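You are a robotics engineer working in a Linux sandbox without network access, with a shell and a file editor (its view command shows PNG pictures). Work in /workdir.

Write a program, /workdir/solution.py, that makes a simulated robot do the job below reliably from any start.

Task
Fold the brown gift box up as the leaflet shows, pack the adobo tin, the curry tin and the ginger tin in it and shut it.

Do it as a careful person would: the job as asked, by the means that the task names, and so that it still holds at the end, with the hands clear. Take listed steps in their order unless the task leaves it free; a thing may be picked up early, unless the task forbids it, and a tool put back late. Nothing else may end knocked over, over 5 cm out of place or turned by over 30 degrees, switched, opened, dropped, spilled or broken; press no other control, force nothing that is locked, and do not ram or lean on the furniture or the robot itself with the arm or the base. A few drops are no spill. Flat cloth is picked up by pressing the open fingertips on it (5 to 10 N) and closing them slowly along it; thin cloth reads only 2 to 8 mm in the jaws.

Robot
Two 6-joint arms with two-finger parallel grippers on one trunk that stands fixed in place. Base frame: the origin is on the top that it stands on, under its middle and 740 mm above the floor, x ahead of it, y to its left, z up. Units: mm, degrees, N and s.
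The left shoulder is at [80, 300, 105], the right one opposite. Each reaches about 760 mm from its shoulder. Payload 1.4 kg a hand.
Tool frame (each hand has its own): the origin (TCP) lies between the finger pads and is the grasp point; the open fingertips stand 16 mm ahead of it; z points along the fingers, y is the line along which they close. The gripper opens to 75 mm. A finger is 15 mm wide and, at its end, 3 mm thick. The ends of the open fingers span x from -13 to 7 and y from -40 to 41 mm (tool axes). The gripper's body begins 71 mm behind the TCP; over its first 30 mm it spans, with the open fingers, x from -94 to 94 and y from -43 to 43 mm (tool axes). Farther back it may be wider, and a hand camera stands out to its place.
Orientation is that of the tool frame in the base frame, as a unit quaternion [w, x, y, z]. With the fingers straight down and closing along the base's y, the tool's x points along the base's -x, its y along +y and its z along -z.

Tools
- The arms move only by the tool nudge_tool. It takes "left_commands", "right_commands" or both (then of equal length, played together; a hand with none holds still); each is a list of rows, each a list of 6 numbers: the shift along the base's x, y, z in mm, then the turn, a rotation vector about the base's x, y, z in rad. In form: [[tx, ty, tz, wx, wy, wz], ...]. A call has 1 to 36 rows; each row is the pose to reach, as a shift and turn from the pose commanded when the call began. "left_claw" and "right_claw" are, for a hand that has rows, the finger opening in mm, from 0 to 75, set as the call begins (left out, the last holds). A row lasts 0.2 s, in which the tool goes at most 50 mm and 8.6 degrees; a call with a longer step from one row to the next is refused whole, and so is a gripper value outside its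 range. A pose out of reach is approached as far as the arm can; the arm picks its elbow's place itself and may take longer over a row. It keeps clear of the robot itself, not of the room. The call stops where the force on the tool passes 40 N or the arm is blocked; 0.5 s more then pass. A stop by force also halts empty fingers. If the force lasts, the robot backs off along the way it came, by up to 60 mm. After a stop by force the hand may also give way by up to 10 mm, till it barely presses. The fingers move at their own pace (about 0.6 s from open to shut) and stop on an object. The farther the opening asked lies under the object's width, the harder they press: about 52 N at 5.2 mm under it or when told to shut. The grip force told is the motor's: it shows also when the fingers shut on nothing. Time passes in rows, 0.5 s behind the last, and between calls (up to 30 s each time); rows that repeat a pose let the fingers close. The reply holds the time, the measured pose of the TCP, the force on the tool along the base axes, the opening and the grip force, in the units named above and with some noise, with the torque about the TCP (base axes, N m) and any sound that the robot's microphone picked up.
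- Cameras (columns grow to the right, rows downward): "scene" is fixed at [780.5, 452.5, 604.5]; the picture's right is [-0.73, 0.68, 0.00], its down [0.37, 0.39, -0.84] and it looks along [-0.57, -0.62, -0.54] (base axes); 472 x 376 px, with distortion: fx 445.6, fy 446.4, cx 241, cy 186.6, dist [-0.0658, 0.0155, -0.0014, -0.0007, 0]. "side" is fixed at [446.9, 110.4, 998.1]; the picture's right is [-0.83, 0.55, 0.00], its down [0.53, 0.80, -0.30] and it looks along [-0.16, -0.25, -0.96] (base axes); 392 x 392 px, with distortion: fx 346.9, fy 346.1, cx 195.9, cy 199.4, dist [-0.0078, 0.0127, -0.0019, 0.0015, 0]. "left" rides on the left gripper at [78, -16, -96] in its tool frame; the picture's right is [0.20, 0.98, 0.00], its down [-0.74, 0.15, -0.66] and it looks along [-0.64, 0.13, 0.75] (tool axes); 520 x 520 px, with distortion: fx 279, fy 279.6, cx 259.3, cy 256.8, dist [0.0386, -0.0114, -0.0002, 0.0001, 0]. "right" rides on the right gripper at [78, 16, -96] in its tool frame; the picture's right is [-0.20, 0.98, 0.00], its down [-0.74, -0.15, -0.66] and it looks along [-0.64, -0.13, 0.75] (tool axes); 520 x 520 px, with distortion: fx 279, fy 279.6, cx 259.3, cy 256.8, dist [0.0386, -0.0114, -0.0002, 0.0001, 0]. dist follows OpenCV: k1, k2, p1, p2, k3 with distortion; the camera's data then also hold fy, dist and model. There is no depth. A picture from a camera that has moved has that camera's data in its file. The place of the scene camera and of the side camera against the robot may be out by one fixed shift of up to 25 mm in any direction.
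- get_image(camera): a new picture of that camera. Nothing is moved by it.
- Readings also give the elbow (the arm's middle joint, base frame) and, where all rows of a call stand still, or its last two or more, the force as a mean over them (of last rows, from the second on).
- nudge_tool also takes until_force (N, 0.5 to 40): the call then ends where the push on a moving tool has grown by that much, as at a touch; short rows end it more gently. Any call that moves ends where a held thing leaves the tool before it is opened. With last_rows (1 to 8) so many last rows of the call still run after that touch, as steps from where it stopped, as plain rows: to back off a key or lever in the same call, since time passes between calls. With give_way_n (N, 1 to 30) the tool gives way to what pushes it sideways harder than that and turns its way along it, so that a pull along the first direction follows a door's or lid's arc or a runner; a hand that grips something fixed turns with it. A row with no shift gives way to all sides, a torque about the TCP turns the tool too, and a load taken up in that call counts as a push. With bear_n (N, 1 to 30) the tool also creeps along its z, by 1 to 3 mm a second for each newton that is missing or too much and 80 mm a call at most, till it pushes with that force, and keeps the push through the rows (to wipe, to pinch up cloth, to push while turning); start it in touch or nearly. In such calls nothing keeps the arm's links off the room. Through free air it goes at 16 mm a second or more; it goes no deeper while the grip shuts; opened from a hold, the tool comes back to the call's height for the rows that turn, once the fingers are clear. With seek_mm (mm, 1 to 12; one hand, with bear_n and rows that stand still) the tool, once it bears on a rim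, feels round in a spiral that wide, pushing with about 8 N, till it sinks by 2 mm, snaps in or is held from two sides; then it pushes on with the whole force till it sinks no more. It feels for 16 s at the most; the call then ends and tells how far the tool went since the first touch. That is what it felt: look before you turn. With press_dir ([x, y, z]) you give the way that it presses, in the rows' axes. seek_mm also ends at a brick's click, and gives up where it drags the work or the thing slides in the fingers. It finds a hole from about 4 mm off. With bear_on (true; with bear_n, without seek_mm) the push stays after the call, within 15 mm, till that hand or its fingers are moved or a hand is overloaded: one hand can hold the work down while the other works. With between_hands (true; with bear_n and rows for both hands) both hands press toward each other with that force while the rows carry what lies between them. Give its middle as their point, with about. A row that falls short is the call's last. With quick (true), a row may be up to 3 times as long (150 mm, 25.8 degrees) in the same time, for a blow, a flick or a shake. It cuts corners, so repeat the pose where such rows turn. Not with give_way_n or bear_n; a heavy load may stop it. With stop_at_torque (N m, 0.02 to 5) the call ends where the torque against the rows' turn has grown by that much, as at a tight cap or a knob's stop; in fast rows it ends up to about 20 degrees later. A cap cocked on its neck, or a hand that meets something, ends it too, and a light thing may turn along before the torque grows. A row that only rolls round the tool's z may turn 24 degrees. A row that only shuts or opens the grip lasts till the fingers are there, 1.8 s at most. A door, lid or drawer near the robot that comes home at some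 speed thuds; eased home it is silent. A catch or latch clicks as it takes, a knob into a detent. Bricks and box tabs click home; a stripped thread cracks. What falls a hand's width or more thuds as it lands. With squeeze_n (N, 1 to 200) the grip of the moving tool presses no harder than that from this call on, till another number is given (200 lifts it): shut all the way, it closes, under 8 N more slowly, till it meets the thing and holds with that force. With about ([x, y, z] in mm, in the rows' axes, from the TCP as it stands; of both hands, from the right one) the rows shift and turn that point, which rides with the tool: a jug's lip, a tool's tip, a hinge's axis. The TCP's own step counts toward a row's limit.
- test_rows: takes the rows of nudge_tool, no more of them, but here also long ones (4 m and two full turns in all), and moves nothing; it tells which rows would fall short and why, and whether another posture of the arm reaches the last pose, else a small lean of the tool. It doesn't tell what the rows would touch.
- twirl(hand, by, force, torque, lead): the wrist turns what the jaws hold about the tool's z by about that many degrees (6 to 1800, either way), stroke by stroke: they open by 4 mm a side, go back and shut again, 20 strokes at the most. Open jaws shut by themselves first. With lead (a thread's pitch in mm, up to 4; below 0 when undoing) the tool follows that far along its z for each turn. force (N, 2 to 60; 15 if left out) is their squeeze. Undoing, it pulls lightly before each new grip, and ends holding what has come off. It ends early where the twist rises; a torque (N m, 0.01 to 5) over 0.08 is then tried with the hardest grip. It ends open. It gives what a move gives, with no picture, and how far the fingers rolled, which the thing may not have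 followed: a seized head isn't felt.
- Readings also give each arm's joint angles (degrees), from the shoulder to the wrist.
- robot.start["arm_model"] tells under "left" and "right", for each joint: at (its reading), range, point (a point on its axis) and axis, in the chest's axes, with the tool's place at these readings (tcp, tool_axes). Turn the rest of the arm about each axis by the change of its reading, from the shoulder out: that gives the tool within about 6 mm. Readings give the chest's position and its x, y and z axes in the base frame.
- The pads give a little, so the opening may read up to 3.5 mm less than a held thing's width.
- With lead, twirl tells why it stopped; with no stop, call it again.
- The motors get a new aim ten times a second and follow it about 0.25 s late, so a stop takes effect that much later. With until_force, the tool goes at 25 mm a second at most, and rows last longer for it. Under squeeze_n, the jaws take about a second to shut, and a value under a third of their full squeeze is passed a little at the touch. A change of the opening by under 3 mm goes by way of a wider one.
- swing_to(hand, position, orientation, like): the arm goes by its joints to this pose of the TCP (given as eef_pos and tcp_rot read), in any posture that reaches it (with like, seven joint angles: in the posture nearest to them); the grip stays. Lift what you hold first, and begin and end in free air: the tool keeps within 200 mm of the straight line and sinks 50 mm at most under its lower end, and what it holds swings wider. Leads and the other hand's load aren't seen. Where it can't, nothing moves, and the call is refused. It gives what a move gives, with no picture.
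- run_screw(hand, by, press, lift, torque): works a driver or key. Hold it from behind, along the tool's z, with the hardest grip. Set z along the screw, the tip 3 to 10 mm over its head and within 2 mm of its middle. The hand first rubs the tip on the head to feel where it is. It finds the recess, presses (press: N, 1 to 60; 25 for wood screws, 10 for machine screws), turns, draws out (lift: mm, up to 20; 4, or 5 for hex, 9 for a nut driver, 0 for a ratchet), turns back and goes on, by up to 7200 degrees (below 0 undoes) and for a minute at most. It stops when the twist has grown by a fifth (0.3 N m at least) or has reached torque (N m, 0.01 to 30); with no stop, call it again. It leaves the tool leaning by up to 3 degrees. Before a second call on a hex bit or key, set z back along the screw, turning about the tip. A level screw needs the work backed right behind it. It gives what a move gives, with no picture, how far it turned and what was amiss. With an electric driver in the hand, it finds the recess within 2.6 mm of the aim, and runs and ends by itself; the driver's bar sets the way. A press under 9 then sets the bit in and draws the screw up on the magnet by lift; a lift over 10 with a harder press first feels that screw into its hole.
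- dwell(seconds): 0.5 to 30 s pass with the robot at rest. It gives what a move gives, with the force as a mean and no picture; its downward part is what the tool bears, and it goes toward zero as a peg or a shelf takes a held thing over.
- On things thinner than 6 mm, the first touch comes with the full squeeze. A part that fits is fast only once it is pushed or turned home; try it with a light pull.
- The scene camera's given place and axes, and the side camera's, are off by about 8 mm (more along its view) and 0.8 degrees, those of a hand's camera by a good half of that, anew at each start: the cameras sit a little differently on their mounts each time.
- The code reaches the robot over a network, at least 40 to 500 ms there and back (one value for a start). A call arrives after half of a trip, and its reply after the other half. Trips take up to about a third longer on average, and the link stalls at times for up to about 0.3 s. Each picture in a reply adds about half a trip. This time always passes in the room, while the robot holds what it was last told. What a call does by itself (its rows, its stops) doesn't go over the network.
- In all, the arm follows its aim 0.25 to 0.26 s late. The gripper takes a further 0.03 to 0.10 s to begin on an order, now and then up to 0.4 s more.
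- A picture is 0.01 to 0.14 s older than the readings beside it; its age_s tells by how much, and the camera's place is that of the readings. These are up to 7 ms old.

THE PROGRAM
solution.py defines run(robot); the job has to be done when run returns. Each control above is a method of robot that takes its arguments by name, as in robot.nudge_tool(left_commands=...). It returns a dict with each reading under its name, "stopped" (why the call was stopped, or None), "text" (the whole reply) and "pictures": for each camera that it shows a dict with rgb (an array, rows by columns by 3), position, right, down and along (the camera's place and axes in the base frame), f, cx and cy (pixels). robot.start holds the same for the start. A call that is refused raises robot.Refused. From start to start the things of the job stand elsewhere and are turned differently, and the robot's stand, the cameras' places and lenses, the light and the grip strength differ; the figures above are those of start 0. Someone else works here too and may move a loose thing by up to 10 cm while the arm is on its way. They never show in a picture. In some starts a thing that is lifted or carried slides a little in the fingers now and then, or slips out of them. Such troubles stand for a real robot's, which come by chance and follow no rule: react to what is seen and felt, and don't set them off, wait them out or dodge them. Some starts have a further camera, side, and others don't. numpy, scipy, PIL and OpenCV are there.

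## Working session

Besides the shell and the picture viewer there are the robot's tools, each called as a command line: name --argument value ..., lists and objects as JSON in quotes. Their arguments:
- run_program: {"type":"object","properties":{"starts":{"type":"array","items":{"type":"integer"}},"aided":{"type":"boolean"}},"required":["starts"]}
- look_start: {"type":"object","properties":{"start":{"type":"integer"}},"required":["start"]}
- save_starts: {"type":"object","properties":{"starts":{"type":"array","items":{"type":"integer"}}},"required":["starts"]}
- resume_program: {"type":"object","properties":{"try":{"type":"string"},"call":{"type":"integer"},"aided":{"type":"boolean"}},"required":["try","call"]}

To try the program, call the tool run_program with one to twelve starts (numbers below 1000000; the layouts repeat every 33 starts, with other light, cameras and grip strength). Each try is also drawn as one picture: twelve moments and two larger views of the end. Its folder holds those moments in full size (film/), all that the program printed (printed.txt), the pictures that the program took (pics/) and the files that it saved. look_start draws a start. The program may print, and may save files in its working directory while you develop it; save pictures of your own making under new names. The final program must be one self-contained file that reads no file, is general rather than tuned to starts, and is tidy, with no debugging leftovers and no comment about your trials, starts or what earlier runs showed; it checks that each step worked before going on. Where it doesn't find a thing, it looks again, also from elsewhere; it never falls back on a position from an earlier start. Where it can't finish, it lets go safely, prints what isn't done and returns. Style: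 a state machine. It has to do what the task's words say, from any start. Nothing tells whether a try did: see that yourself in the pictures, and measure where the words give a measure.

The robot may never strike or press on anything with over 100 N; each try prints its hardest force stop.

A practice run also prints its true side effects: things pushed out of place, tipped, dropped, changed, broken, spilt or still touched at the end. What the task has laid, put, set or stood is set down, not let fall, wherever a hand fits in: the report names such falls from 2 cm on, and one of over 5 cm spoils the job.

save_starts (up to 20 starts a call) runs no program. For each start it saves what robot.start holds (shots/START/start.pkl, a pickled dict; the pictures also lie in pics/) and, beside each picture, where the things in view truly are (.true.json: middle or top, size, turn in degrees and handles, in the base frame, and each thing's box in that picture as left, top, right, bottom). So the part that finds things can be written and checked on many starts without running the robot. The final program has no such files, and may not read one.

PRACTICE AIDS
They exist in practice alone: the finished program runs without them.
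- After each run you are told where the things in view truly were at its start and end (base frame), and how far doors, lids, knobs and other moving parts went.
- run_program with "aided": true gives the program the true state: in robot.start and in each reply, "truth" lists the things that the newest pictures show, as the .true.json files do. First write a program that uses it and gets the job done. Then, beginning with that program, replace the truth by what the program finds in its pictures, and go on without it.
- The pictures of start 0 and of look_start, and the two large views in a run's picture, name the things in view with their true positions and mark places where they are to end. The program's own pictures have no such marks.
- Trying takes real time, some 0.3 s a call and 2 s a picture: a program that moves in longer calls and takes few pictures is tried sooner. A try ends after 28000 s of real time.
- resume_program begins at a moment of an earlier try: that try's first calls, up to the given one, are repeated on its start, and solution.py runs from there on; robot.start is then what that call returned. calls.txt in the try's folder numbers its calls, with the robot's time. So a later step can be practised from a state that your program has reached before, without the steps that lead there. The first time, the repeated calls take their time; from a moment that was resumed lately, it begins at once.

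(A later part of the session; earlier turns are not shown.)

```bash
cd /workdir; cat dev/xlib.py; cat dev/p2.py
```

```text
import pickle
np.set_printoptions(suppress=True, precision=1, linewidth=200)
HANDS = ("left", "right")
TIP = np.array([0, 0, 16.])
KP = np.array([80, 80, 80, 10, 10, 10.])
FOOT = {"left": np.array([60, 300, 0.]), "right": np.array([60, -300, 0.])}
def radial(h, p): return unit((p - FOOT[h]) * [1, 1, 0])
BAND = np.array([0.35, 1.05, 0.85, 0.75, 0.7, 0.75])
CAL = {'right': [1.47, -0.12, 1.0, 2.63, 3.02, -1.03, 18.63, 2.54, -1.07, -0.46, -0.63, 0.93, 0.42, -2.54, 0.0], 'left': [-0.44, 0.39, 0.34, 1.38, 0.18, 0.33, 6.51, -1.42, -1.58, 0.35, -0.65, -0.71, 0.08, -1.63, -0.0]}


def blend(a, b, t):
    return a[0] + (b[0] - a[0]) * t, Rotation.from_rotvec(rotvec(b[1] @ a[1].T) * t).as_matrix() @ a[1]


def six(f):
    return np.r_[f, np.zeros(6 - len(f))]


class Unreachable(Exception):
    pass


class X:
    def __init__(self, robot, state=None, model=None):
        self.robot = robot
        self.now = robot.start
        self.model = model or robot.start["arm_model"]
        self.arm = {h: Arm(self.model[h], np.array([0, 0, 105.])) for h in HANDS}
        for h in HANDS:
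            self.arm[h].error = np.array(CAL[h])
        self.truth, self.log, self.n = {}, [], 0
        self.take(robot.start)
        self.sent = {h: self.q(h) for h in HANDS}
        self.goal = {h: self.q(h) for h in HANDS}
        self.lead = {h: np.zeros(6) for h in HANDS}
        self.push = {h: np.zeros(3) for h in HANDS}
        if state:
            self.sent, self.goal, self.lead, self.push = ({h: np.array(v) for h, v in d.items()} for d in state[:4])
            self.n = state[4]
            self.truth = state[5] if len(state) > 5 else {}

    def take(self, reply):
        if "left_eef_pos" in reply:
            self.now = reply
        for t in reply.get("truth", []) or []:
            self.truth[t["name"].replace("brown gift box ", "")] = t
        return reply

    def q(self, h):
        return np.array(self.now[h + "_joint angles"], float)[Arm.JOINTS]

    def pose(self, h):
        return self.arm[h].true(self.q(h))

    def aim(self, h):
        return self.arm[h].true(self.goal[h])

    def force(self, h):
        return np.array(self.now[h + "_wrist_force"], float)

    def send(self, cmds, claws=None, **kw):
        n = max(len(c) for c in cmds.values())
        cmds = {h: np.array([self.sent[h]] + (list(c) + [c[-1]] * n)[:n]) for h, c in cmds.items()}
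        parts = np.ones(n)
        for h, c in cmds.items():
            p, r = self.arm[h].read(c)
            parts = np.maximum(parts, np.ceil(np.maximum(np.linalg.norm(np.diff(p, axis=0), axis=1) / 46, Rotation.from_matrix(r[1:] @ r[:-1].transpose(0, 2, 1)).magnitude() / 0.14)))
        cmds = {h: [c[i] + (c[i + 1] - c[i]) * (j + 1) / parts[i] for i in range(n) for j in range(int(parts[i]))] for h, c in cmds.items()}
        n = int(parts.sum())
        for i in range(0, n, 36):
            args, ends = dict(kw), {}
            for h, c in cmds.items():
                c = np.array((list(c) + [c[-1]] * n)[i:min(n, i + 36)])
                p0, r0 = self.arm[h].read(self.sent[h])
                p, r = self.arm[h].read(c)
                args[h + "_commands"] = np.c_[p - p0, Rotation.from_matrix(r @ r0.T).as_rotvec()].tolist()
                ends[h] = c[-1]
                if claws and h in claws and i == 0:
                    args[h + "_claw"] = claws[h]
            reply = self.take(self.robot.nudge_tool(**args))
            self.sent.update(ends)
            extra = [l for l in reply["text"].split("\n") if any(w in l for w in ("short", "sound", "click", "thud", "heard", "micro"))]
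            if extra: print("   !!", self.n + 1, [e[-110:] for e in extra])
            if reply["stopped"]:
                print("STOPPED", self.n + 1, reply["stopped"])
                for h in HANDS:
                    self.sent[h] = self.goal[h] = self.q(h); self.lead[h] = np.zeros(6); self.push[h] = np.zeros(3)
            self.note("nudge", reply)
            if reply["stopped"] and "until_force" not in kw:
                self.pic("side", "scene"); print(self.state()); raise Unreachable("stopped")
            if reply["stopped"]:
                break
        return reply

    def relax(self, h, force=None):
        q = self.q(h)
        self.goal[h], self.push[h], self.lead[h] = q, six(force if force is not None else [0, 0, 0]), np.zeros(6)
        q = q + self.bend(h, q, self.push[h])
        self.send({h: [self.sent[h] + (q - self.sent[h]) * t for t in (0.34, 0.67, 1)]})

    def expect(self, *a): pass

    def dwell(self, seconds):
        self.note("dwell", self.take(self.robot.dwell(seconds=seconds)))

    def note(self, kind, reply):
        self.n += 1
        self.log.append({"kind": kind, "n": self.n, "state": [{h: v.tolist() for h, v in d.items()} for d in (self.sent, self.goal, self.lead, self.push)] + [self.n, dict(self.truth)],
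                         "reply": {k: v for k, v in reply.items() if k != "pictures"}})

    def bend(self, h, q, force):
        if not np.any(force):
            return np.zeros(6)
        p, r = self.arm[h].true(q + np.vstack([np.zeros(6), np.eye(6) * 0.01]))
        tip = p + r @ TIP
        jac = np.c_[(tip[1:] - tip[0]) / 1000, Rotation.from_matrix(r[1:] @ r[0].T).as_rotvec()] / math.radians(0.01)
        return np.degrees(jac @ six(force) / KP)

    def playq(self, paths, claws=None, hold=2, comp=3, **kw):
        cmds = {}
        for h, qs in paths.items():
            lead, last, out = self.lead[h], self.goal[h] + self.bend(h, self.goal[h], self.push[h]), []
            for q in qs:
                self.goal[h], self.push[h] = q[:6], (q[6:] if len(q) > 6 else self.push[h])
                q = self.goal[h] + self.bend(h, self.goal[h], self.push[h])
                lead = np.clip(lead + comp * (q - last), np.minimum(-BAND, lead), np.maximum(BAND, lead))
                last = q
                out.append(q + lead)
            cmds[h] = out + out[-1:] * hold
            self.lead[h] = lead
        return self.send(cmds, claws, **kw)

    def ik(self, h, pose):
        q, room = self.arm[h].solve(np.array(pose[0], float), pose[1])
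        if room < 3:
            raise Unreachable(f"{h} {pose[0]} z={pose[1][:, 2]} q={q} room={room:.1f}")
        return q

    def route(self, h, poses, mm=25, deg=5):
        out, a, fa = [], self.aim(h), six(self.push[h])
        for b in poses:
            fb = six(b[2]) if len(b) > 2 else np.zeros(6)
            b = (np.array(b[0], float), b[1])
            n = max(1, math.ceil(np.linalg.norm(b[0] - a[0]) / mm), math.ceil(np.degrees(np.linalg.norm(rotvec(b[1] @ a[1].T))) / deg), math.ceil(np.linalg.norm((fb - fa)[:3]) / 3))
            out += [np.r_[self.ik(h, blend(a, b, (i + 1) / n)), fa + (fb - fa) * (i + 1) / n] for i in range(n)]
            a, fa = b, fb
        return out

    def jroute(self, h, qb):
        qa, n = self.goal[h], 1
        while True:
            qs = qa + (qb - qa) * np.linspace(0, 1, n + 1)[:, None]
            p, r = self.arm[h].true(qs)
            if np.linalg.norm(np.diff(p, axis=0), axis=1).max() < 30 and Rotation.from_matrix(r[1:] @ r[:-1].transpose(0, 2, 1)).magnitude().max() < 0.085:
                return list(qs[1:])
            n += 1 + n // 4

    def go(self, h, *poses, mm=25, deg=5, claw=None, **kw):
        return self.playq({h: self.route(h, poses, mm, deg)}, None if claw is None else {h: claw}, **kw)

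    def fly(self, h, pose, claw=None):
        return self.playq({h: self.jroute(h, self.ik(h, pose))}, None if claw is None else {h: claw})

    def both(self, left, right, mm=25, deg=5, claws=None, **kw):
        return self.playq({"left": self.route("left", left, mm, deg), "right": self.route("right", right, mm, deg)}, claws, **kw)

    def by(self, h, d, **kw):
        p, r = self.aim(h)
        return self.go(h, (p + np.array(d, float), r), **kw)

    def claw(self, h, gap, rows=4, **kw):
        return self.playq({h: [self.goal[h]] * rows}, {h: gap}, **kw)

    def settle(self, h, times=1):
        for _ in range(times):
            q = self.q(h); e = self.goal[h] - q; lead = self.sent[h] - q
            cmd = np.where(abs(e) < 0.12, self.sent[h], np.where(e * lead > 0.5 * BAND * abs(e), self.sent[h] + e, self.goal[h] + np.sign(e) * BAND * 0.9))
            self.lead[h] = cmd - self.goal[h]
            self.send({h: [cmd] * 3})

    def pic(self, *cams):
        for cam in cams:
            reply = self.take(self.robot.get_image(camera=cam))
            self.note("pic " + cam, reply)
        return View(reply["pictures"][cam])

    def save(self):
        pickle.dump({"log": self.log, "model": self.model, "start": {k: v for k, v in self.robot.start.items() if k != "pictures"}}, open("log.pkl", "wb"))

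    def show(self, tag, h, tip=(0, 0, 16)):
        p, r = self.pose(h); a, ar = self.aim(h); c, B = self.box()
        p, a = p + r @ tip, a + ar @ tip
        print(f"{self.n} {tag} {h[0]} tip={B.T @ (p - c)} err={B.T @ (p - a)} rot={np.degrees(B.T @ rotvec(r @ ar.T)).round()} gap={self.now[h + '_finger_gap']:.0f}", self.state())

    def state(self):
        b = self.truth["brown gift box"]
        short = lambda k: "".join(w[0] for w in k.split())
        return f"box {b['centre'][0]:.0f},{b['centre'][1]:.0f},{b['centre'][2]:.0f} y{b['yaw']:.0f} t{b['tilt']} " + " ".join(f"{short(k)}={t['now']:.0f}" for k, t in sorted(self.truth.items()) if "now" in t and abs(t["now"]) > 0.5)

    def box(self):
        b = self.truth["brown gift box"]
        yaw = math.radians(b["yaw"])
        f = np.array([math.sin(yaw), -math.cos(yaw), 0])
        return np.array([*b["centre"][:2], 0.0]), np.column_stack([f, np.cross(UP, f), UP])

    def P(self, f, u, z):
        c, B = self.box()
        return c + B @ [f, u, z]


def run(robot):
    x = X(robot, *RESUME) if "RESUME" in globals() else X(robot)
    try:
        main(x)
    except Unreachable as e:
        print("UNREACHABLE", e)
    finally:
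        x.save()


def hold(x, h, f, u, lean=0.4, force=15, toward=None):
    p = x.P(f, u, 3); rad = radial(h, p); R = tool_axes(-UP + lean * (rad if toward is None else toward), -rad); p = p - R @ TIP
    x.fly(h, (p + UP * 90, R), claw=0); x.go(h, (p + UP * 12, R)); x.go(h, (p, R), (p, R, -UP * force), mm=6)

cosd = lambda a: math.cos(math.radians(a)); sind = lambda a: math.sin(math.radians(a))
def at(p, R, F=(0, 0, 0), tip=TIP, M=(0, 0, 0)):
    F = np.array(F, float)
    return p - R @ tip, R, np.r_[F, np.cross(R @ (np.array(tip) - TIP), F) / 1000 + M]
def S(x, tag, h, cams=("side",)): x.pic(*cams); x.show(tag, h)

def drag(x, h, loc, to, yaw, N=5, mu=0.7):
    c, B = x.box(); f, u = B[:, 0], B[:, 1]
    R = tool_axes(-UP, -u); p = x.P(*loc, 4)
    turn = rot(UP, yaw - x.truth["brown gift box"]["yaw"]); p2 = np.r_[to, 0] + turn @ (p - c); d = unit(p2 - p)
    x.fly(h, at(p + UP * 40, R)[:2], claw=75); x.go(h, at(p + UP * 8, R)); x.go(h, at(p, R, -UP * N), mm=6); S(x, "pressed", h)
    x.go(h, at(p + 10 * d, R, (d * mu - UP) * N), at(p2, turn @ R, (d * mu - UP) * N), mm=15); S(x, "dragged", h)
    x.go(h, at(p2, turn @ R), at(p2 + UP * 40, turn @ R)); S(x, "up", h)

def span(x, h, U, t0, t1, a=6, sq=8, N=12, side=-1, pics=(), gap=66, release=True):
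    c, B = x.box(); f, u = B[:, 0], B[:, 1]
    def T(t, z, n, gap=75):
        R = tool_axes(-UP * cosd(t) + f * sind(t), side * u)
        s = -np.sign(R[:, 1] @ f)
        return at(c + B @ [64 - a, U, z], R, -UP * n, (0, s * (gap / 2), 16))
    x.fly(h, T(5, 65, 0)[:2], claw=75); x.go(h, T(0, 14, 0)); x.go(h, T(t0, 5, 0), T(t0, 4, N), mm=5)
    S(x, "press", h, ("side",) + pics)
    x.go(h, T(t0, 4, N, gap), claw=0, squeeze_n=sq, hold=1)
    x.go(h, T((t0 + t1) / 2, 4, N, gap), deg=7, hold=1); S(x, "half", h, ("side",) + pics)
    x.go(h, T(t1, 4, N, gap), deg=7); S(x, "tilted", h, ("side",) + pics)
    if release:
        x.go(h, T(t1, 4, N, 75), claw=75)
        x.go(h, T(t1, 4, 0), T(10, 70, 0), deg=7); S(x, "off", h)

def frame(cx, cy, yaw):
    f = np.array([sind(yaw), -cosd(yaw), 0]); return np.array([cx, cy, 0.]), np.column_stack([f, np.cross(UP, f), UP])

def wallpose(c, B, U, sk, side, th=0, w=90, lift=0, F=(0, 0, 0), where=None, r=34):
    d = B @ [cosd(w), 0, sind(w)]
    p = c + B @ [-64 + 128 * cosd(th), U, 2 + 128 * sind(th) + lift] + r * d
    F = B @ np.array(F, float)
    M = np.zeros(3) if where is None else np.cross(c + B @ where - p, F) / 1000
    return at(p, tool_axes(-d * cosd(sk) + B[:, 1] * sind(sk), side * B[:, 1]), F, M=M)

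def regrip(x, h, U, sk, side, r=34, fly=False):
    c, B = x.box(); a = x.truth["front wall"]["now"]; out = B[:, 0] * max(0, 64 * cosd(a) - 25)
    p, R, _ = wallpose(c, B, U, sk, side, r=r); low = UP * 64 * (sind(a) - 1)
    if fly: x.fly(h, (p + out - R[:, 2] * 55, R), claw=75)
    else: x.go(h, (p + out - R[:, 2] * 55, R), claw=75)
    x.go(h, (p + out + low, R), mm=12)
    x.go(h, wallpose(c, B, U, sk, side, r=r, F=(0, 0, -3)), claw=0, squeeze_n=200, mm=6, hold=4)

def stand(x, h, c, B, U, sk, side, wait=30):
    def T(th, w, Mf, back=False):
        Mb = 5 * min(th, max(27, .47 * th)) if not back else 5 * max(0, th - 82)
        s = 55; N = max(Mb / s, 1 if back else 3)
        if th == 0: return wallpose(c, B, U, sk, side, th, w, F=(0, 0, -4), where=(64 - Mf / 4, U, 0))
        k = np.clip((128 * cosd(th) + s - Mf / N) / max(1, 128 * sind(th)), -0.5, 0.6)
        s = Mf / N + k * 128 * sind(th) - 128 * cosd(th)
        return wallpose(c, B, U, sk, side, th, w, F=(-k * N, 0, -N), where=(-64 - s, U, 0))
    for part in (((0, 120, 270), (0, 145, 340)), ((15, 160, 340), (30, 172, 330), (45, 175, 270)), ((60, 175, 200), (75, 175, 120)), ((90, 170, 20), (110, 160, -120)), ((130, 152, -135), (145, 150, -140))):
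        x.go(h, *[T(*p) for p in part], mm=15); S(x, str(part[-1]), h, ("side", "scene"))
    x.dwell(wait); S(x, "held", h)
    x.go(h, *[T(th, w, 0, True) for th, w in ((130, 150), (110, 150), (90, 140), (60, 125), (30, 105), (10, 95))], wallpose(c, B, U, sk, side), mm=15); S(x, "down", h, ("side", "scene"))

def earpose(c, B, sg, e, sk, w=0, r=38, a=30, lift=0, F=(0, 0, 0), M=(0, 0, 0), shift=0):
    f, u = B[:, 0], B[:, 1]; W = rot(u, -w); o = sg * u
    d = W @ (o * cosd(e) + UP * sind(e)); al = W @ f
    p = c + 64 * f + 2 * UP + al * a + o * (100 + shift) + d * r + UP * lift
    R = tool_axes(-d * cosd(sk) + al * sind(sk), -al)
    return at(p, R, B @ np.array(F, float), (0, 0, 0), B @ np.array(M, float))
def lean_pose(p, direction, degrees, xdir): 
    return tool_axes(-UP * cosd(degrees) + unit(direction) * sind(degrees), xdir)

def lidpose(c, B, sg, phi, lam=0, U=85, d=62, dip=0, sk=0, F=(0, 0, 0), M=(0, 0, 0), dn=0, tip=TIP):
    f, u = B[:, 0], B[:, 1]; way = lambda a: -f * cosd(a) + UP * sind(a)
    d2, n = way(phi + lam), way(phi + lam + 90)
    p = c - 64 * f + 2 * UP + 65 * way(phi) + d * d2 + sg * U * u + dn * n
    z = (-sg * u * cosd(sk) - d2 * sind(sk)) * cosd(dip) - n * sind(dip)
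    return at(p, tool_axes(z, -d2), B @ np.array(F, float), tip, B @ np.array(M, float))
< truncated lines 301-327 >
...e(*to), U, sk, side), mm=15); x.expect(*to)
    seat(x, g); p, R = x.aim(g); x.go(g, (p, R, -UP * down)); S(x, "hold", g, ("side", "scene"))
def seat(x, h, down=8):
    p, R = x.aim(h); x.go(h, (p - UP * 8, R, -UP * 16))
    p = np.r_[p[:2], x.pose(h)[0][2] + 2]; x.go(h, (p, R, -UP * down), hold=1)
def holdwall(x, g, U, sk, side, to, down=12):
    c, B = x.box(); p, R, _ = wallpose(c, B, U, sk, side)
    x.fly(g, (p - R[:, 2] * 80 + B[:, 0] * 15, R), claw=75)
    regrip(x, g, U, sk, side); x.go(g, wallpose(*frame(*to), U, sk, side), mm=15); x.expect(*to)
    seat(x, g, down); S(x, "hold", g, ("side", "scene"))
def ears(x, h, sg, gap=60):
    c, B = x.box(); K = lambda *a, **k: poke(c, B, sg, *a, **k)
    sy = np.sign(K((0, 0), 0, 0)[1][:, 1] @ B[:, 0]); rear, fore = (0, -sy * gap / 2, 16), (0, sy * gap / 2, 16)
    x.fly(h, K((-100, 230), 80, 50, 10, tip=rear)[:2], claw=gap)
    x.go(h, K((-95, 170), 32, 50, 15, tip=rear), K((-95, 138), 30, 50, 15, tip=rear)); S(x, "behind", h, ("side", h))
    x.go(h, *[K(earpt(-1, e, r, 2), 30, a, b, F=(cosd(e), -sind(e), 0), tip=rear) for e, r, a, b in ((0, 40, 50, 15), (30, 42, 50, 15), (60, 42, 48, 15), (85, 42, 45, 15))], mm=12); S(x, "back ear", h, ("side", h))
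    x.go(h, K((-22, 185), 35, 42, 5, tip=rear), K((90, 185), 35, 38, 0, tip=fore), K((90, 138), 28, 38, 0, tip=fore), *[K(earpt(1, e, 42, 2), 28, 38, 0, F=(-cosd(e), -sind(e), 0), tip=fore) for e in (0, 30, 60)], mm=15); S(x, "front ear", h, ("side", h))
    x.go(h, K((0, 165), 25, 38)); S(x, "pre ram", h, ("side", h))
    x.go(h, K((0, 125), 25, 38), K((0, 100), 25, 38, F=(0, -3.5, 0)), K((0, 75), 25, 38, F=(0, -3, 0)), mm=12); S(x, "ram", h, ("side", h))
    x.go(h, K((0, 55), 25, 35, F=(0, -1.5, 0)), claw=75, mm=8, hold=4); S(x, "spread", h, ("side", "scene", h))
    x.dwell(25)
    x.go(h, K((0, 100), 25, 38), K((0, 180), 35, 38), claw=40); S(x, "out", h, ("side", "scene"))
def ears(x, h, sg, gap=60):
    c, B = x.box(); K = lambda *a, **k: poke(c, B, sg, *a, **k)
    sy = np.sign(K((0, 0), 0, 0)[1][:, 1] @ B[:, 0]); fore = (0, sy * gap / 2, 16)
    x.fly(h, K((-115, 230), 80, 58, 0, 0)[:2], claw=0)
    x.go(h, K((-115, 175), 38, 58, 0, 0), K((-105, 138), 35, 58, 0, 0)); S(x, "behind", h, ("side", h))
    x.go(h, *[K(earpt(-1, e, r, 4), 35, 58, b, -b / 1.6, F=(cosd(e), -sind(e), 0)) for e, r, b in ((0, 38, 0), (30, 42, 5), (60, 44, 15), (80, 44, 24))], mm=12); S(x, "back ear", h, ("side", h))
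    x.go(h, K((-15, 200), 50, 55, 10, 0)); x.fly(h, K((90, 200), 45, 38, 0, tip=fore)[:2], claw=gap)
    x.go(h, K((90, 138), 28, 38, 0, tip=fore), *[K(earpt(1, e, 42, 2), 28, 38, 0, F=(-cosd(e), -sind(e), 0), tip=fore) for e in (0, 30, 70)], mm=15); S(x, "front ear", h, ("side", h))
    x.go(h, K((0, 165), 25, 38)); S(x, "pre ram", h, ("side", h))
    x.go(h, K((0, 125), 25, 38), K((0, 100), 25, 38, F=(0, -3.5, 0)), K((0, 75), 25, 38, F=(0, -3, 0)), mm=12); S(x, "ram", h, ("side", h))
    x.go(h, K((0, 55), 25, 35, F=(0, -1.5, 0)), claw=75, mm=8, hold=4); S(x, "spread", h, ("side", "scene", h))
    x.dwell(25)
    x.go(h, K((0, 100), 25, 38), K((0, 180), 35, 38), claw=40); S(x, "out", h, ("side", "scene"))
def ears(x, h, sg, gap=66):
    c, B = x.box(); K = lambda *a, **k: poke(c, B, sg, *a, **k)
    x.fly(h, K((-115, 230), 80, 58, 0, 0)[:2], claw=0)
    x.go(h, K((-115, 175), 38, 58, 0, 0), K((-105, 138), 35, 58, 0, 0))
    x.go(h, *[K(np.add(earpt(-1, e, r, 4), (-6, 0)), 35, 57, b, -b / 1.6, F=(cosd(e), -1.3 * sind(e), 0)) for e, r, b in ((0, 38, 0), (30, 42, 5), (60, 44, 15), (85, 44, 26), (115, 42, 38))], mm=12, hold=12); S(x, "back ear", h, ("side", h))
    x.go(h, K((-10, 200), 50, 55, 10, 0)); x.fly(h, K((95, 200), 45, 38, 0)[:2])
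    x.go(h, K((95, 138), 28, 38, 0), *[K(earpt(1, e, 42, 4), 28, 38, 0, F=(-cosd(e), -sind(e), 0)) for e in (0, 30, 60, 100)], mm=15, hold=10); S(x, "front ear", h, ("side", h))
    x.go(h, K((15, 175), 28, 38)); x.go(h, K((-4, 170), 25, 38), claw=gap); S(x, "pre ram", h, ("side", h))
    x.go(h, K((-4, 125), 25, 38), K((-4, 100), 25, 38, F=(0, -3.5, 0)), K((-4, 75), 25, 38, F=(0, -3, 0)), mm=12); S(x, "ram", h, ("side", h))
    x.go(h, K((-6, 55), 25, 35, F=(0, -1.5, 0)), claw=75, mm=8, hold=4); S(x, "spread", h, ("side", "scene", h))
    x.dwell(25)
    x.go(h, K((0, 100), 25, 38), K((0, 180), 35, 38), claw=30); S(x, "out", h, ("side", "scene"))
def tilted(c, B, sg, pose, deg):
    T = rot(B[:, 0], sg * deg); o = c - sg * 103 * B[:, 1]
    return o + T @ (pose[0] - o), T @ pose[1]
def chain_in(x, h, g, sg, down=12):
    c, B = x.box(); K = lambda *a, **k: poke(c, B, sg, *a, chi=0, **k); held = x.aim(g)
    x.fly(h, K((0, 290), 50, 50, 15)[:2], claw=0)
    x.go(g, tilted(c, B, sg, held, 9)); S(x, "tilt", g, ("side", "scene"))
    x.go(h, K((0, 275), 12, 50, 15), K((0, 215), 12, 50, 15), mm=15); S(x, "under", h, ("side", "scene", h))
    x.both(*[[K((0, 205), 45, 50, 15)], [held, (*held, -UP * down)]][::1 if h == "left" else -1], mm=10); S(x, "up", h, ("side", "scene", h))
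    for u, z, a, F in ((175, 75, 48, (0, -.7, .7)), (145, 85, 42, (0, -1.2, .5)), (115, 88, 35, (0, -1.7, 0))):
        x.go(h, K((0, u), z, a, 20, F=F), mm=12); S(x, f"u{u}", h, ("side", "scene", h))
def roll(x, h, sg, f0=0, b=28, r=45, a0=8):
    c, B = x.box(); K = lambda *a, **k: poke(c, B, sg, *a, chi=0, **k)
    s = -np.sign(K((0, 0), 0, 0)[1][:, 1] @ B[:, 1]) * sg
    def A(psi, a, g, F=2.5, r=r): return K((f0, 100 - r * sind(psi)), 67 + r * cosd(psi), a, b, F=(0, -F * cosd(psi), -F * sind(psi)), tip=(0, s * g / 2, 16))
    cams = ("side", "scene", h)
    x.go(h, A(-8, 35, 60, 1.5), claw=60, mm=10); S(x, "open", h, cams)
    x.go(h, A(30, 28, 60), A(60, 18, 60), mm=10); S(x, "60", h, cams)
    x.go(h, A(90, a0 + 4, 60, 3), mm=10); S(x, "90", h, cams)
    x.go(h, A(120, a0, 50, 3.5), mm=10, claw=50); S(x, "120", h, cams)
    x.go(h, K((f0, 90), 30, a0, b, F=(0, 0, -3)), mm=10, claw=34); S(x, "145", h, cams)
    x.go(h, K((f0, 99), 26, a0, b, F=(0, 0, -3)), mm=10, claw=0, squeeze_n=25, hold=6); S(x, "shut", h, cams)
    x.relax(h); x.claw(h, 30); S(x, "free", h, cams)
def tap(x, h, sg):
    c, B = x.box(); K = lambda *a, **k: poke(c, B, sg, *a, chi=0, **k)
    x.fly(h, K((-110, 170), 50, 60, 0)[:2], claw=0)
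    x.go(h, K((-110, 90), 48, 60, 0), K((-75, 90), 48, 60, 0), K((-68, 90), 48, 60, 0, F=(3, 0, 0)), mm=12); S(x, "tap", h)
    x.go(h, K((-95, 90), 48, 60, 0), K((-100, 170), 50, 60, 0), mm=12); S(x, "tapped", h)
def sidegrip(c, B, sg, f=17, b=25, z=25, F=(0, 0, 0)): return poke(c, B, sg, (f, 100), z, 0, b, 0, F=F)
def ears(x, h, sg, gap=66, a=38, bb=0):
    c, B = x.box(); K = lambda *a, **k: poke(c, B, sg, *a, **k)
    x.fly(h, K((-110, 195), 70, 57, bb, 0)[:2], claw=0)
    x.go(h, K((-112, 170), 40, 57, bb, 0), K((-105, 138), 35, 57, bb, 0))
    x.go(h, *[K(np.add(earpt(-1, e, r, 4), (-6, 0)), 35, 57, max(b, bb), -b / 1.6, F=(cosd(e), -1.3 * sind(e), 0)) for e, r, b in ((0, 38, 0), (30, 42, 5), (60, 44, 15), (85, 44, 26), (115, 42, 38))], mm=12, hold=12); S(x, "back ear", h, ("side", h))
    x.go(h, K((-10, 160), 50, 50, 10, 0)); x.fly(h, K((30, 150), 95, a, 0)[:2])
    x.go(h, K((95, 142), 90, a, 0), K((95, 138), 28, a, 0), *[K(earpt(1, e, 42, 4), 28, a, 0, F=(-cosd(e), -sind(e), 0)) for e in (0, 30, 60, 100)], mm=15, hold=10); S(x, "front ear", h, ("side", h))
    x.go(h, K((10, 155), 28, a)); x.go(h, K((-4, 155), 25, 38), claw=gap); S(x, "pre ram", h, ("side", h))
    x.go(h, K((-4, 125), 25, 38), K((-4, 100), 25, 38, F=(0, -3.5, 0)), K((-4, 75), 25, 38, F=(0, -3, 0)), mm=12); S(x, "ram", h, ("side", h))
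    x.go(h, K((-6, 55), 25, 35, F=(0, -1.5, 0)), claw=75, mm=8, hold=4); S(x, "spread", h, ("side", "scene", h))
    x.dwell(25)
    x.go(h, K((0, 100), 25, 38), K((0, 160), 35, 38), claw=30); S(x, "out", h, ("side", "scene"))
def chain_in(x, h, g, sg, down=12, b=15):
    c, B = x.box(); K = lambda *a, **k: poke(c, B, sg, *a, chi=0, **k); held = x.aim(g)
    x.fly(h, K((0, 265), 50, 45, b)[:2], claw=0)
    x.go(g, tilted(c, B, sg, held, 9)); S(x, "tilt", g, ("side", "scene"))
    x.go(h, K((0, 265), 12, 48, b), K((0, 215), 12, 50, b), mm=15); S(x, "under", h, ("side", "scene", h))
    x.both(*[[K((0, 205), 45, 50, b)], [held, (*held, -UP * down)]][::1 if h == "left" else -1], mm=10); S(x, "up", h)
    x.go(h, *[K((0, u), z, a, 20, F=F) for u, z, a, F in ((175, 75, 48, (0, -.7, .7)), (145, 85, 42, (0, -1.2, .5)), (115, 95, 35, (0, -1.7, 0)))], mm=12); S(x, "raised", h, ("side", "scene", h))
def roll(x, h, sg, f0=0, b=28, r=45, a0=6):
    c, B = x.box(); K = lambda *a, **k: poke(c, B, sg, *a, chi=0, **k)
    s = -np.sign(K((0, 0), 0, 0)[1][:, 1] @ B[:, 1]) * sg
    def A(psi, a, g, F=2.5, r=r): return K((f0, 100 - r * sind(psi)), 67 + r * cosd(psi), a, b, F=(0, -F * cosd(psi), -F * sind(psi)), tip=(0, s * g / 2, 16))
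    x.go(h, A(-8, 35, 60, 1.5), claw=60, mm=10)
    x.go(h, A(30, 28, 60), A(60, 18, 60), A(90, a0 + 4, 60, 2.5), mm=10); S(x, "90", h, ("side", h))
    x.go(h, A(120, a0, 50, 2.5), mm=10, claw=50, hold=0)
    x.go(h, K((f0, 90), 30, a0, b, F=(0, 0, -1)), mm=10, claw=34); S(x, "145", h, ("side", h))
    x.go(h, K((f0, 99), 26, 0, b), mm=10, claw=0, squeeze_n=200, hold=6); S(x, "shut", h, ("side", h))
    x.go(h, K((f0, 100), 34, 0, b), claw=20); x.go(h, K((f0, 100), 34, 0, b), claw=0, squeeze_n=6, hold=8)
    x.go(h, K((f0, 100), 26, 0, b, F=(0, 0, -13)), mm=4, hold=3); S(x, "drag", h)
    x.relax(h); x.claw(h, 30, squeeze_n=200)
def click(x, h, sg, b=20):
    c, B = x.box(); K = lambda *a, **k: poke(c, B, sg, *a, chi=0, **k)
    x.go(h, K((15, 100), 90, 15, b + 5)); x.go(h, K((5, 82), 80, 45, b), claw=0)
    x.go(h, K((0, 82), 55, 45, b), K((0, 82), 50, 45, b, F=(0, 0, -13)), mm=6, hold=3); S(x, "click", h)
    x.go(h, K((0, 82), 55, 45, b), K((10, 120), 120, 40, b))
def lidgrip(x, g, sg, sk=20, d=70):
    c, B = x.box(); L = lambda **k: lidpose(c, B, sg, 86, d=d, sk=sk, **k)
    p, R, _ = L(U=82); x.fly(g, (p - R[:, 2] * 110, R), claw=60); x.go(g, (p, R)); x.go(g, (p, R), claw=0, squeeze_n=200, hold=4); S(x, "lidgrip", g)
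def flap(x, h, sg, a=25, b=42, u=45):
    c, B = x.box(); o = np.array([-64 - 190 * cosd(86), 2 + 190 * sind(86)])
    def K(phi, r, F, off=5):
        q = o + r * np.array([sind(phi - 4), cosd(phi - 4)]) + off * np.array([-cosd(phi), sind(phi)])
        return poke(c, B, sg, (q[0], u), q[1], a, b, 0, F=(F * cosd(phi), 0, -F * sind(phi)))
    x.fly(h, K(0, 85, 0, 35)[:2], claw=0); x.go(h, K(0, 42, 0, 35))
    x.go(h, K(20, 42, 1.5, 12), K(45, 42, 2.5), K(70, 42, 3), K(90, 42, 3), mm=10); S(x, "flap90", h, ("side", "scene", h))
    x.go(h, K(115, 42, 3.5), K(140, 42, 4), K(160, 42, 4.5), K(178, 42, 6), mm=10); S(x, "flap180", h, ("side", "scene", h))
    x.dwell(25); x.go(h, K(150, 44, 2), K(120, 46, 1), K(95, 48, 0), K(80, 60, 0, 20)); S(x, "flap off", h)
def wing(x, h, sg, a=65, z=108, b0=0, b1=45, top=152):
    c, B = x.box()
    def K(e, r, F, off=5):
        t = min(1, e / 140)
        return poke(c, B, sg, (-71 + r * sind(e) - off * cosd(e), 92 + r * cosd(e) + off * sind(e)), z, a, b0 + (b1 - b0) * t, -15 * t, F=(F * cosd(e), -F * sind(e), 0))
    x.fly(h, K(0, 100, 0, 35)[:2], claw=0); x.go(h, K(0, 36, 0, 35))
    x.go(h, K(0, 36, .5), K(30, 36, 1.5), K(60, 36, 2), K(90, 36, 2.2), mm=10); S(x, "wing90", h, ("side", "scene", h))
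    x.go(h, K(120, 36, 2.5), K(top, 36, 3), mm=10); S(x, "wing150", h, ("side", "scene", h))
    x.dwell(25); x.go(h, K(120, 38, 1), K(85, 40, 0), K(70, 50, 0, 40)); S(x, "wing off", h)
def shut(x, h, g, sg, a=50, u=30):
    c, B = x.box()
    def K(lam, F=0, down=0, off=8, d=100):
        return poke(c, B, sg, (-66 + d * sind(lam) - off * cosd(lam), u), 67 + d * cosd(lam) + off * sind(lam), a - lam / 6, 0, 0, F=(F * cosd(lam), 0, -F * sind(lam) - down))
    p, R, _ = K(-4, off=40); x.fly(h, (p - R[:, 2] * 110, R), claw=0); x.go(h, (p, R))
    x.go(h, K(0, .5), K(15, 1), K(30, 1.5), K(45, 1.5, 1), mm=10); S(x, "lid45", h, ("side", "scene", h))
    x.relax(g); x.claw(g, 20); p, R = x.aim(g); x.go(g, (p - R[:, 2] * 90, R))
    x.go(h, K(60, 1.5, 1.5, 4), K(70, 1, 2, 3), mm=8); S(x, "lid70", h, ("side", "scene", h))
    x.go(h, K(90, 0, 4, 2), K(92, 0, 12, 2), mm=8); S(x, "lid90", h, ("side", "scene", h))
    x.go(h, K(90, off=5), K(90, off=70)); S(x, "shut", h, ("side", "scene", h))
def tin(x, h, name, fu, sg, t):
    c, B = x.box(); tip = (0, 0, 8); P = np.array(x.truth[name]["centre"]); P[2] += 2
    put = lambda z, a=t, F=(0, 0, 0): poke(c, B, sg, (fu[0], fu[1] + max(0, z - 20) * (60 - fu[1]) / 140), z, a, 0, 90, F=F, tip=tip)
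    R0 = put(0)[1]; best = []
    for a in range(0, 360, 15):
        R = rot(UP, a) @ R0; room = min(x.arm[h].solve(P + UP * dz - R @ tip, R)[1] for dz in (0, 60))
        room = min([room] + [(np.hypot(*(P - R[:, 2] * d - o)[:2]) - 130) / 2 for d in (90, 190) for o in (FOOT[h], 0)]); best.append((room, a))
    R = rot(UP, max(best)[1]) @ R0
    x.fly(h, at(P + UP * 60, R, tip=tip)[:2], claw=75); x.go(h, at(P, R, tip=tip), mm=15); x.go(h, at(P, R, tip=tip), claw=0, squeeze_n=30, hold=6)
    f0 = x.force(h); x.go(h, at(P + UP * 70, R, tip=tip)); print(name, max(best), x.now[h + "_finger_gap"], x.force(h) - f0)
    x.fly(h, put(110, t + 12)[:2]); x.go(h, put(70), put(20), put(14, F=(0, 0, -2)), mm=12); x.relax(h); x.claw(h, 64); x.go(h, put(70), put(120, t + 12))
    x.pic("side"); print(B.T @ (np.array(x.truth[name]["centre"]) - c), x.truth[name]["tilt"])
def flap(x, h, sg, a=35, b=60, u=30):
    c, B = x.box(); o = np.array([-64 - 65 * cosd(86), 67]) + [2, 125]
    def K(phi, r, F, tip=TIP):
        q = o + r * np.array([sind(phi), cosd(phi)]) + 3 * np.array([-cosd(phi), sind(phi)])
        return poke(c, B, sg, (q[0], u), q[1], a, b, 0, F=(F[0], 0, F[1]), tip=tip)
    E = lambda phi, F, s=18, dz=0: K(phi, 57 + dz, F, (9, 0, 16 - s))
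    N = lambda phi, F: K(phi, 42, (F * cosd(phi), -F * sind(phi)))
    x.fly(h, E(-8, (0, 0), 25, 45)[:2], claw=0); x.go(h, E(-8, (0, 0), 25, 8), E(-4, (0, -2), 25), E(15, (0.5, -5), 22), mm=8); S(x, "edge", h, ("side", "scene", h))
    x.go(h, E(35, (0, -5), 20), E(55, (0, -4), 18), mm=8); S(x, "flap55", h, ("side", "scene", h))
    x.go(h, N(70, 3), N(90, 3), mm=8); S(x, "flap90", h, ("side", "scene", h))
    x.go(h, N(115, 3.5), N(140, 4), N(160, 4.5), N(178, 6), mm=10); S(x, "flap180", h, ("side", "scene", h))
    x.dwell(25); x.go(h, N(150, 2), N(120, 1), N(95, 0), K(75, 75, (0, 0))); S(x, "flap off", h)
def sidehold(x, g, sg, to=None, down=12, f=38, b=42, z=42):
    c, B = x.box(); p, R, _ = sidegrip(c, B, sg, f, b, z)
    x.fly(g, (p - R[:, 2] * 70, R), claw=45); x.go(g, (p, R)); x.go(g, (p, R), claw=0, squeeze_n=200, hold=4)
    if to: x.go(g, sidegrip(*frame(*to), sg, f, b, z + 2), mm=15); x.expect(*to)
    seat(x, g, down); S(x, "hold", g)
def leave(x, g, d=70):
    x.relax(g); x.claw(g, 35); p, R = x.aim(g); x.go(g, (p - R[:, 2] * d, R))
def park(x, h): x.fly(h, (np.array([300, 450 if h == "left" else -450, 130]), tool_axes(-UP, [-.8, -.5 if h == "left" else .5, 0])))
```

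```bash
cd /workdir; cat dev/e31.py; cat runs/060_start24/printed.txt | cut -c1-220; ls runs/060_start24/pics | head -60; tail -70 runs/060_start24/calls.txt | cut -c1-110 | head -20
```

```text
def main(x):
    x.pic("side"); h = "right"; g = "left"
    click(x, h, 1); park(x, h)
    to = (330, -170, 265); x.go(g, sidegrip(*frame(*to), -1, z=27), mm=15); x.expect(*to); leave(x, g); x.by(g, [0, 100, 20]); S(x, "left", g)
    for name, fu, t in (("adobo tin", (12, -53), 34), ("curry tin", (-16, 0), 27), ("ginger tin", (12, 53), 19)): tin(x, g, name, fu, -1, t)
    sidehold(x, g, -1, (375, -165, 245)); flap(x, h, 1)
   !! 295 ['heard: click, click']
296 click r tip=[ 2.3 79.8 54.4] err=[ 2.3 -2.2  4.4] rot=[-1. -1.  0.] gap=0 box 382,-168,2 y-115 t0 bw=85 fw=84 lbe=90 lfe=90 liw=94 llw=1 low=90 lwt=86 l=-1 rbe=90 rfe=90 riw=91 row=90 rwt=88
304 left l tip=[  61.5 -199.2  107.4] err=[0.9 0.2 0.5] rot=[ 0. -0. -0.] gap=34 box 336,-173,2 y-95 t0 bw=85 fw=84 lbe=90 lfe=90 liw=94 llw=1 low=90 lwt=85 l=-1 rbe=90 rfe=90 riw=91 row=90 rwt=88
adobo tin (np.float64(25.590539503630588), 165) 49.8 [ 1.3 -2.3 -9. ]
[ 9.4 42.  12. ] 0
curry tin (np.float64(21.541408526195568), 195) 49.7 [  0.2   0.4 -10.9]
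[-12.7  -4.1  12. ] 0
ginger tin (np.float64(27.006842118423904), 210) 49.9 [ -2.    2.4 -10.9]
[ 20.7 -59.1  21. ] 22
346 hold l tip=[ 125.9 -123.1    4.6] err=[ 47.3 -13.5 -48.2] rot=[ -4. -13.  -1.] gap=0 box 389,-193,2 y-123 t0 bw=85 fw=86 lbe=90 lfe=90 liw=94 llw=-1 low=90 lwt=85 rbe=90 rfe=90 riw=91 row=90 rwt=88
351 edge r tip=[-77.   25.  248.7] err=[0.2 2.3 3.5] rot=[-1.  1. -1.] gap=0 box 389,-193,2 y-123 t0 bw=85 fw=86 lbe=90 lfe=90 liw=94 llw=-1 low=90 lwt=85 l=6 rbe=90 rfe=90 riw=91 row=90 rwt=88 tf=1
355 flap55 r tip=[-45.8  24.9 245.7] err=[-5.   0.9 19.2] rot=[-3.  3. -2.] gap=0 box 389,-193,2 y-123 t0 bw=86 fw=86 lbe=90 lfe=90 liw=94 llw=-1 low=90 lwt=85 l=14 rbe=90 rfe=90 riw=91 row=90 rwt=88 tf=5
359 flap90 r tip=[-34.3  24.8 240.8] err=[-10.7  -5.7  45.8] rot=[-8.  6. -2.] gap=0 box 390,-193,2 y-123 t0 bw=86 fw=86 lbe=90 lfe=90 liw=94 llw=-1 low=90 lwt=85 l=17 rbe=90 rfe=90 riw=91 row=90 rwt=88 tf=6
363 flap180 r tip=[-102.    26.1  246.5] err=[-40.2  -5.3  96.4] rot=[-13.  15.  -7.] gap=0 box 390,-192,4 y-123 t2 bw=86 fw=86 lbe=90 lfe=90 liw=94 llw=-1 low=90 lwt=85 l=1 rbe=90 rfe=90 riw=91 row=90 rwt=88 tf=-1
366 flap off r tip=[ -0.6  26.  233.8] err=[-5.8 -7.6 19.5] rot=[-5.  3. -1.] gap=0 box 391,-190,2 y-123 t0 bw=91 fw=86 lbe=90 lfe=90 liw=94 llw=-1 low=90 lwt=85 l=22 rbe=90 rfe=90 riw=91 row=90 rwt=88 tf=5
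345_side.json
345_side.png
349_side.json
349_side.png
358_side.json
358_side.png
370_side.json
370_side.png
383_side.json
383_side.png
396_side.json
396_side.png
403_side.json
403_side.png
406_side.json
406_side.png
408_scene.json
408_scene.png
409_right.json
409_right.png
411_side.json
411_side.png
412_scene.json
412_scene.png
413_right.json
413_right.png
415_side.json
415_side.png
416_scene.json
416_scene.png
417_right.json
417_right.png
419_side.json
419_side.png
420_scene.json
420_scene.png
421_right.json
421_right.png
424_side.json
424_side.png
297 561.7 s nudge_tool
298 564.9 s nudge_tool
299 567.2 s nudge_tool
300 568.5 s nudge_tool
301 570.5 s nudge_tool
302 572.2 s nudge_tool
303 574.2 s nudge_tool
304 574.4 s get_image
305 579.1 s nudge_tool
306 580.9 s nudge_tool
307 584.0 s nudge_tool
308 585.6 s nudge_tool
309 593.5 s nudge_tool
310 596.8 s nudge_tool
311 600.2 s nudge_tool
312 601.5 s nudge_tool
313 603.5 s nudge_tool
314 605.8 s nudge_tool
315 605.9 s get_image
316 613.9 s nudge_tool
```

View /workdir/start0/pics/000_scene.png

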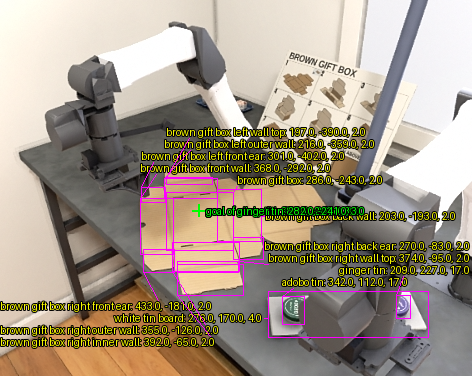

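```bash
cd /workdir; cat dev/mont.py; python3 dev/mont.py 60 side 4 380 345 425; sed -n 95,125p dev/p2.py
```

```text
import sys,glob,cv2,numpy as np,os
d=sys.argv[1]
if d=='last': d=sorted(glob.glob('/workdir/runs/*'))[-1]
elif not os.path.isdir(d): d=glob.glob(f'/workdir/runs/{int(d):03d}_*')[0]
cams=sys.argv[2].split(','); cols=int(sys.argv[3]); w=int(sys.argv[4])
lo,hi=(int(sys.argv[5]),int(sys.argv[6])) if len(sys.argv)>6 else (1,9999)
crop=list(map(int,sys.argv[7:11])) if len(sys.argv)>10 else None
fs=[f for f in sorted(glob.glob(d+'/pics/*.png')) if os.path.basename(f)[:-4].split('_')[1] in cams and lo<=int(os.path.basename(f).split('_')[0])<=hi]
ims=[]
for f in fs:
    im=cv2.imread(f)
    if crop: im=im[crop[1]:crop[3],crop[0]:crop[2]]
    im=cv2.resize(im,(w,int(w*im.shape[0]/im.shape[1])),interpolation=cv2.INTER_CUBIC if w>im.shape[1] else cv2.INTER_AREA)
    cv2.putText(im,os.path.basename(f)[:-4],(4,16),0,.55,(0,0,255),2); ims.append(im)
h=max(i.shape[0] for i in ims)
ims=[np.pad(i,((0,h-i.shape[0]),(0,0),(0,0))) for i in ims]
while len(ims)%cols: ims.append(ims[0]*0)
cv2.imwrite('/workdir/tmp/a.png',np.vstack([np.hstack(ims[i:i+cols]) for i in range(0,len(ims),cols)]))
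print(d,len(fs))
/workdir/runs/060_start24 12
    x.go(h, K((5, 175), 30, 38)); x.go(h, K((0, 170), 25, 38), claw=48); S(x, "pre ram", h, ("side", "scene"))
    x.go(h, K((0, 125), 25, 38), K((0, 100), 25, 38, F=(0, -3, 0)), K((0, 72), 25, 38, F=(0, -3, 0)), mm=12); S(x, "ram", h, ("side", "scene"))
    x.go(h, K((0, 48), 25, 35, F=(0, -2, 0)), claw=75, mm=8, hold=4); S(x, "spread", h, ("side", "scene", h))
    x.dwell(20)
    x.go(h, K((0, 100), 25, 38), K((0, 180), 35, 38), claw=40); S(x, "out", h, ("side", "scene"))
def holdwall(x, g, U, sk, side, to, down=12):
    c, B = x.box(); p, R, _ = wallpose(c, B, U, sk, side)
    x.fly(g, (p - R[:, 2] * 80 + B[:, 0] * 15, R), claw=75)
    regrip(x, g, U, sk, side); x.go(g, wallpose(*frame(*to), U, sk, side), mm=15); x.expect(*to)
    seat(x, g); p, R = x.aim(g); x.go(g, (p, R, -UP * down)); S(x, "hold", g, ("side", "scene"))
def seat(x, h, down=8):
    p, R = x.aim(h); x.go(h, (p - UP * 8, R, -UP * 16))
    p = np.r_[p[:2], x.pose(h)[0][2] + 2]; x.go(h, (p, R, -UP * down), hold=1)
def holdwall(x, g, U, sk, side, to, down=12):
    c, B = x.box(); p, R, _ = wallpose(c, B, U, sk, side)
    x.fly(g, (p - R[:, 2] * 80 + B[:, 0] * 15, R), claw=75)
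    regrip(x, g, U, sk, side); x.go(g, wallpose(*frame(*to), U, sk, side), mm=15); x.expect(*to)
    seat(x, g, down); S(x, "hold", g, ("side", "scene"))
def ears(x, h, sg, gap=60):
    c, B = x.box(); K = lambda *a, **k: poke(c, B, sg, *a, **k)
    sy = np.sign(K((0, 0), 0, 0)[1][:, 1] @ B[:, 0]); rear, fore = (0, -sy * gap / 2, 16), (0, sy * gap / 2, 16)
    x.fly(h, K((-100, 230), 80, 50, 10, tip=rear)[:2], claw=gap)
    x.go(h, K((-95, 170), 32, 50, 15, tip=rear), K((-95, 138), 30, 50, 15, tip=rear)); S(x, "behind", h, ("side", h))
    x.go(h, *[K(earpt(-1, e, r, 2), 30, a, b, F=(cosd(e), -sind(e), 0), tip=rear) for e, r, a, b in ((0, 40, 50, 15), (30, 42, 50, 15), (60, 42, 48, 15), (85, 42, 45, 15))], mm=12); S(x, "back ear", h, ("side", h))
    x.go(h, K((-22, 185), 35, 42, 5, tip=rear), K((90, 185), 35, 38, 0, tip=fore), K((90, 138), 28, 38, 0, tip=fore), *[K(earpt(1, e, 42, 2), 28, 38, 0, F=(-cosd(e), -sind(e), 0), tip=fore) for e in (0, 30, 60)], mm=15); S(x, "front ear", h, ("side", h))
    x.go(h, K((0, 165), 25, 38)); S(x, "pre ram", h, ("side", h))
    x.go(h, K((0, 125), 25, 38), K((0, 100), 25, 38, F=(0, -3.5, 0)), K((0, 75), 25, 38, F=(0, -3, 0)), mm=12); S(x, "ram", h, ("side", h))
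    x.go(h, K((0, 55), 25, 35, F=(0, -1.5, 0)), claw=75, mm=8, hold=4); S(x, "spread", h, ("side", "scene", h))
    x.dwell(25)
    x.go(h, K((0, 100), 25, 38), K((0, 180), 35, 38), claw=40); S(x, "out", h, ("side", "scene"))
def ears(x, h, sg, gap=60):
```

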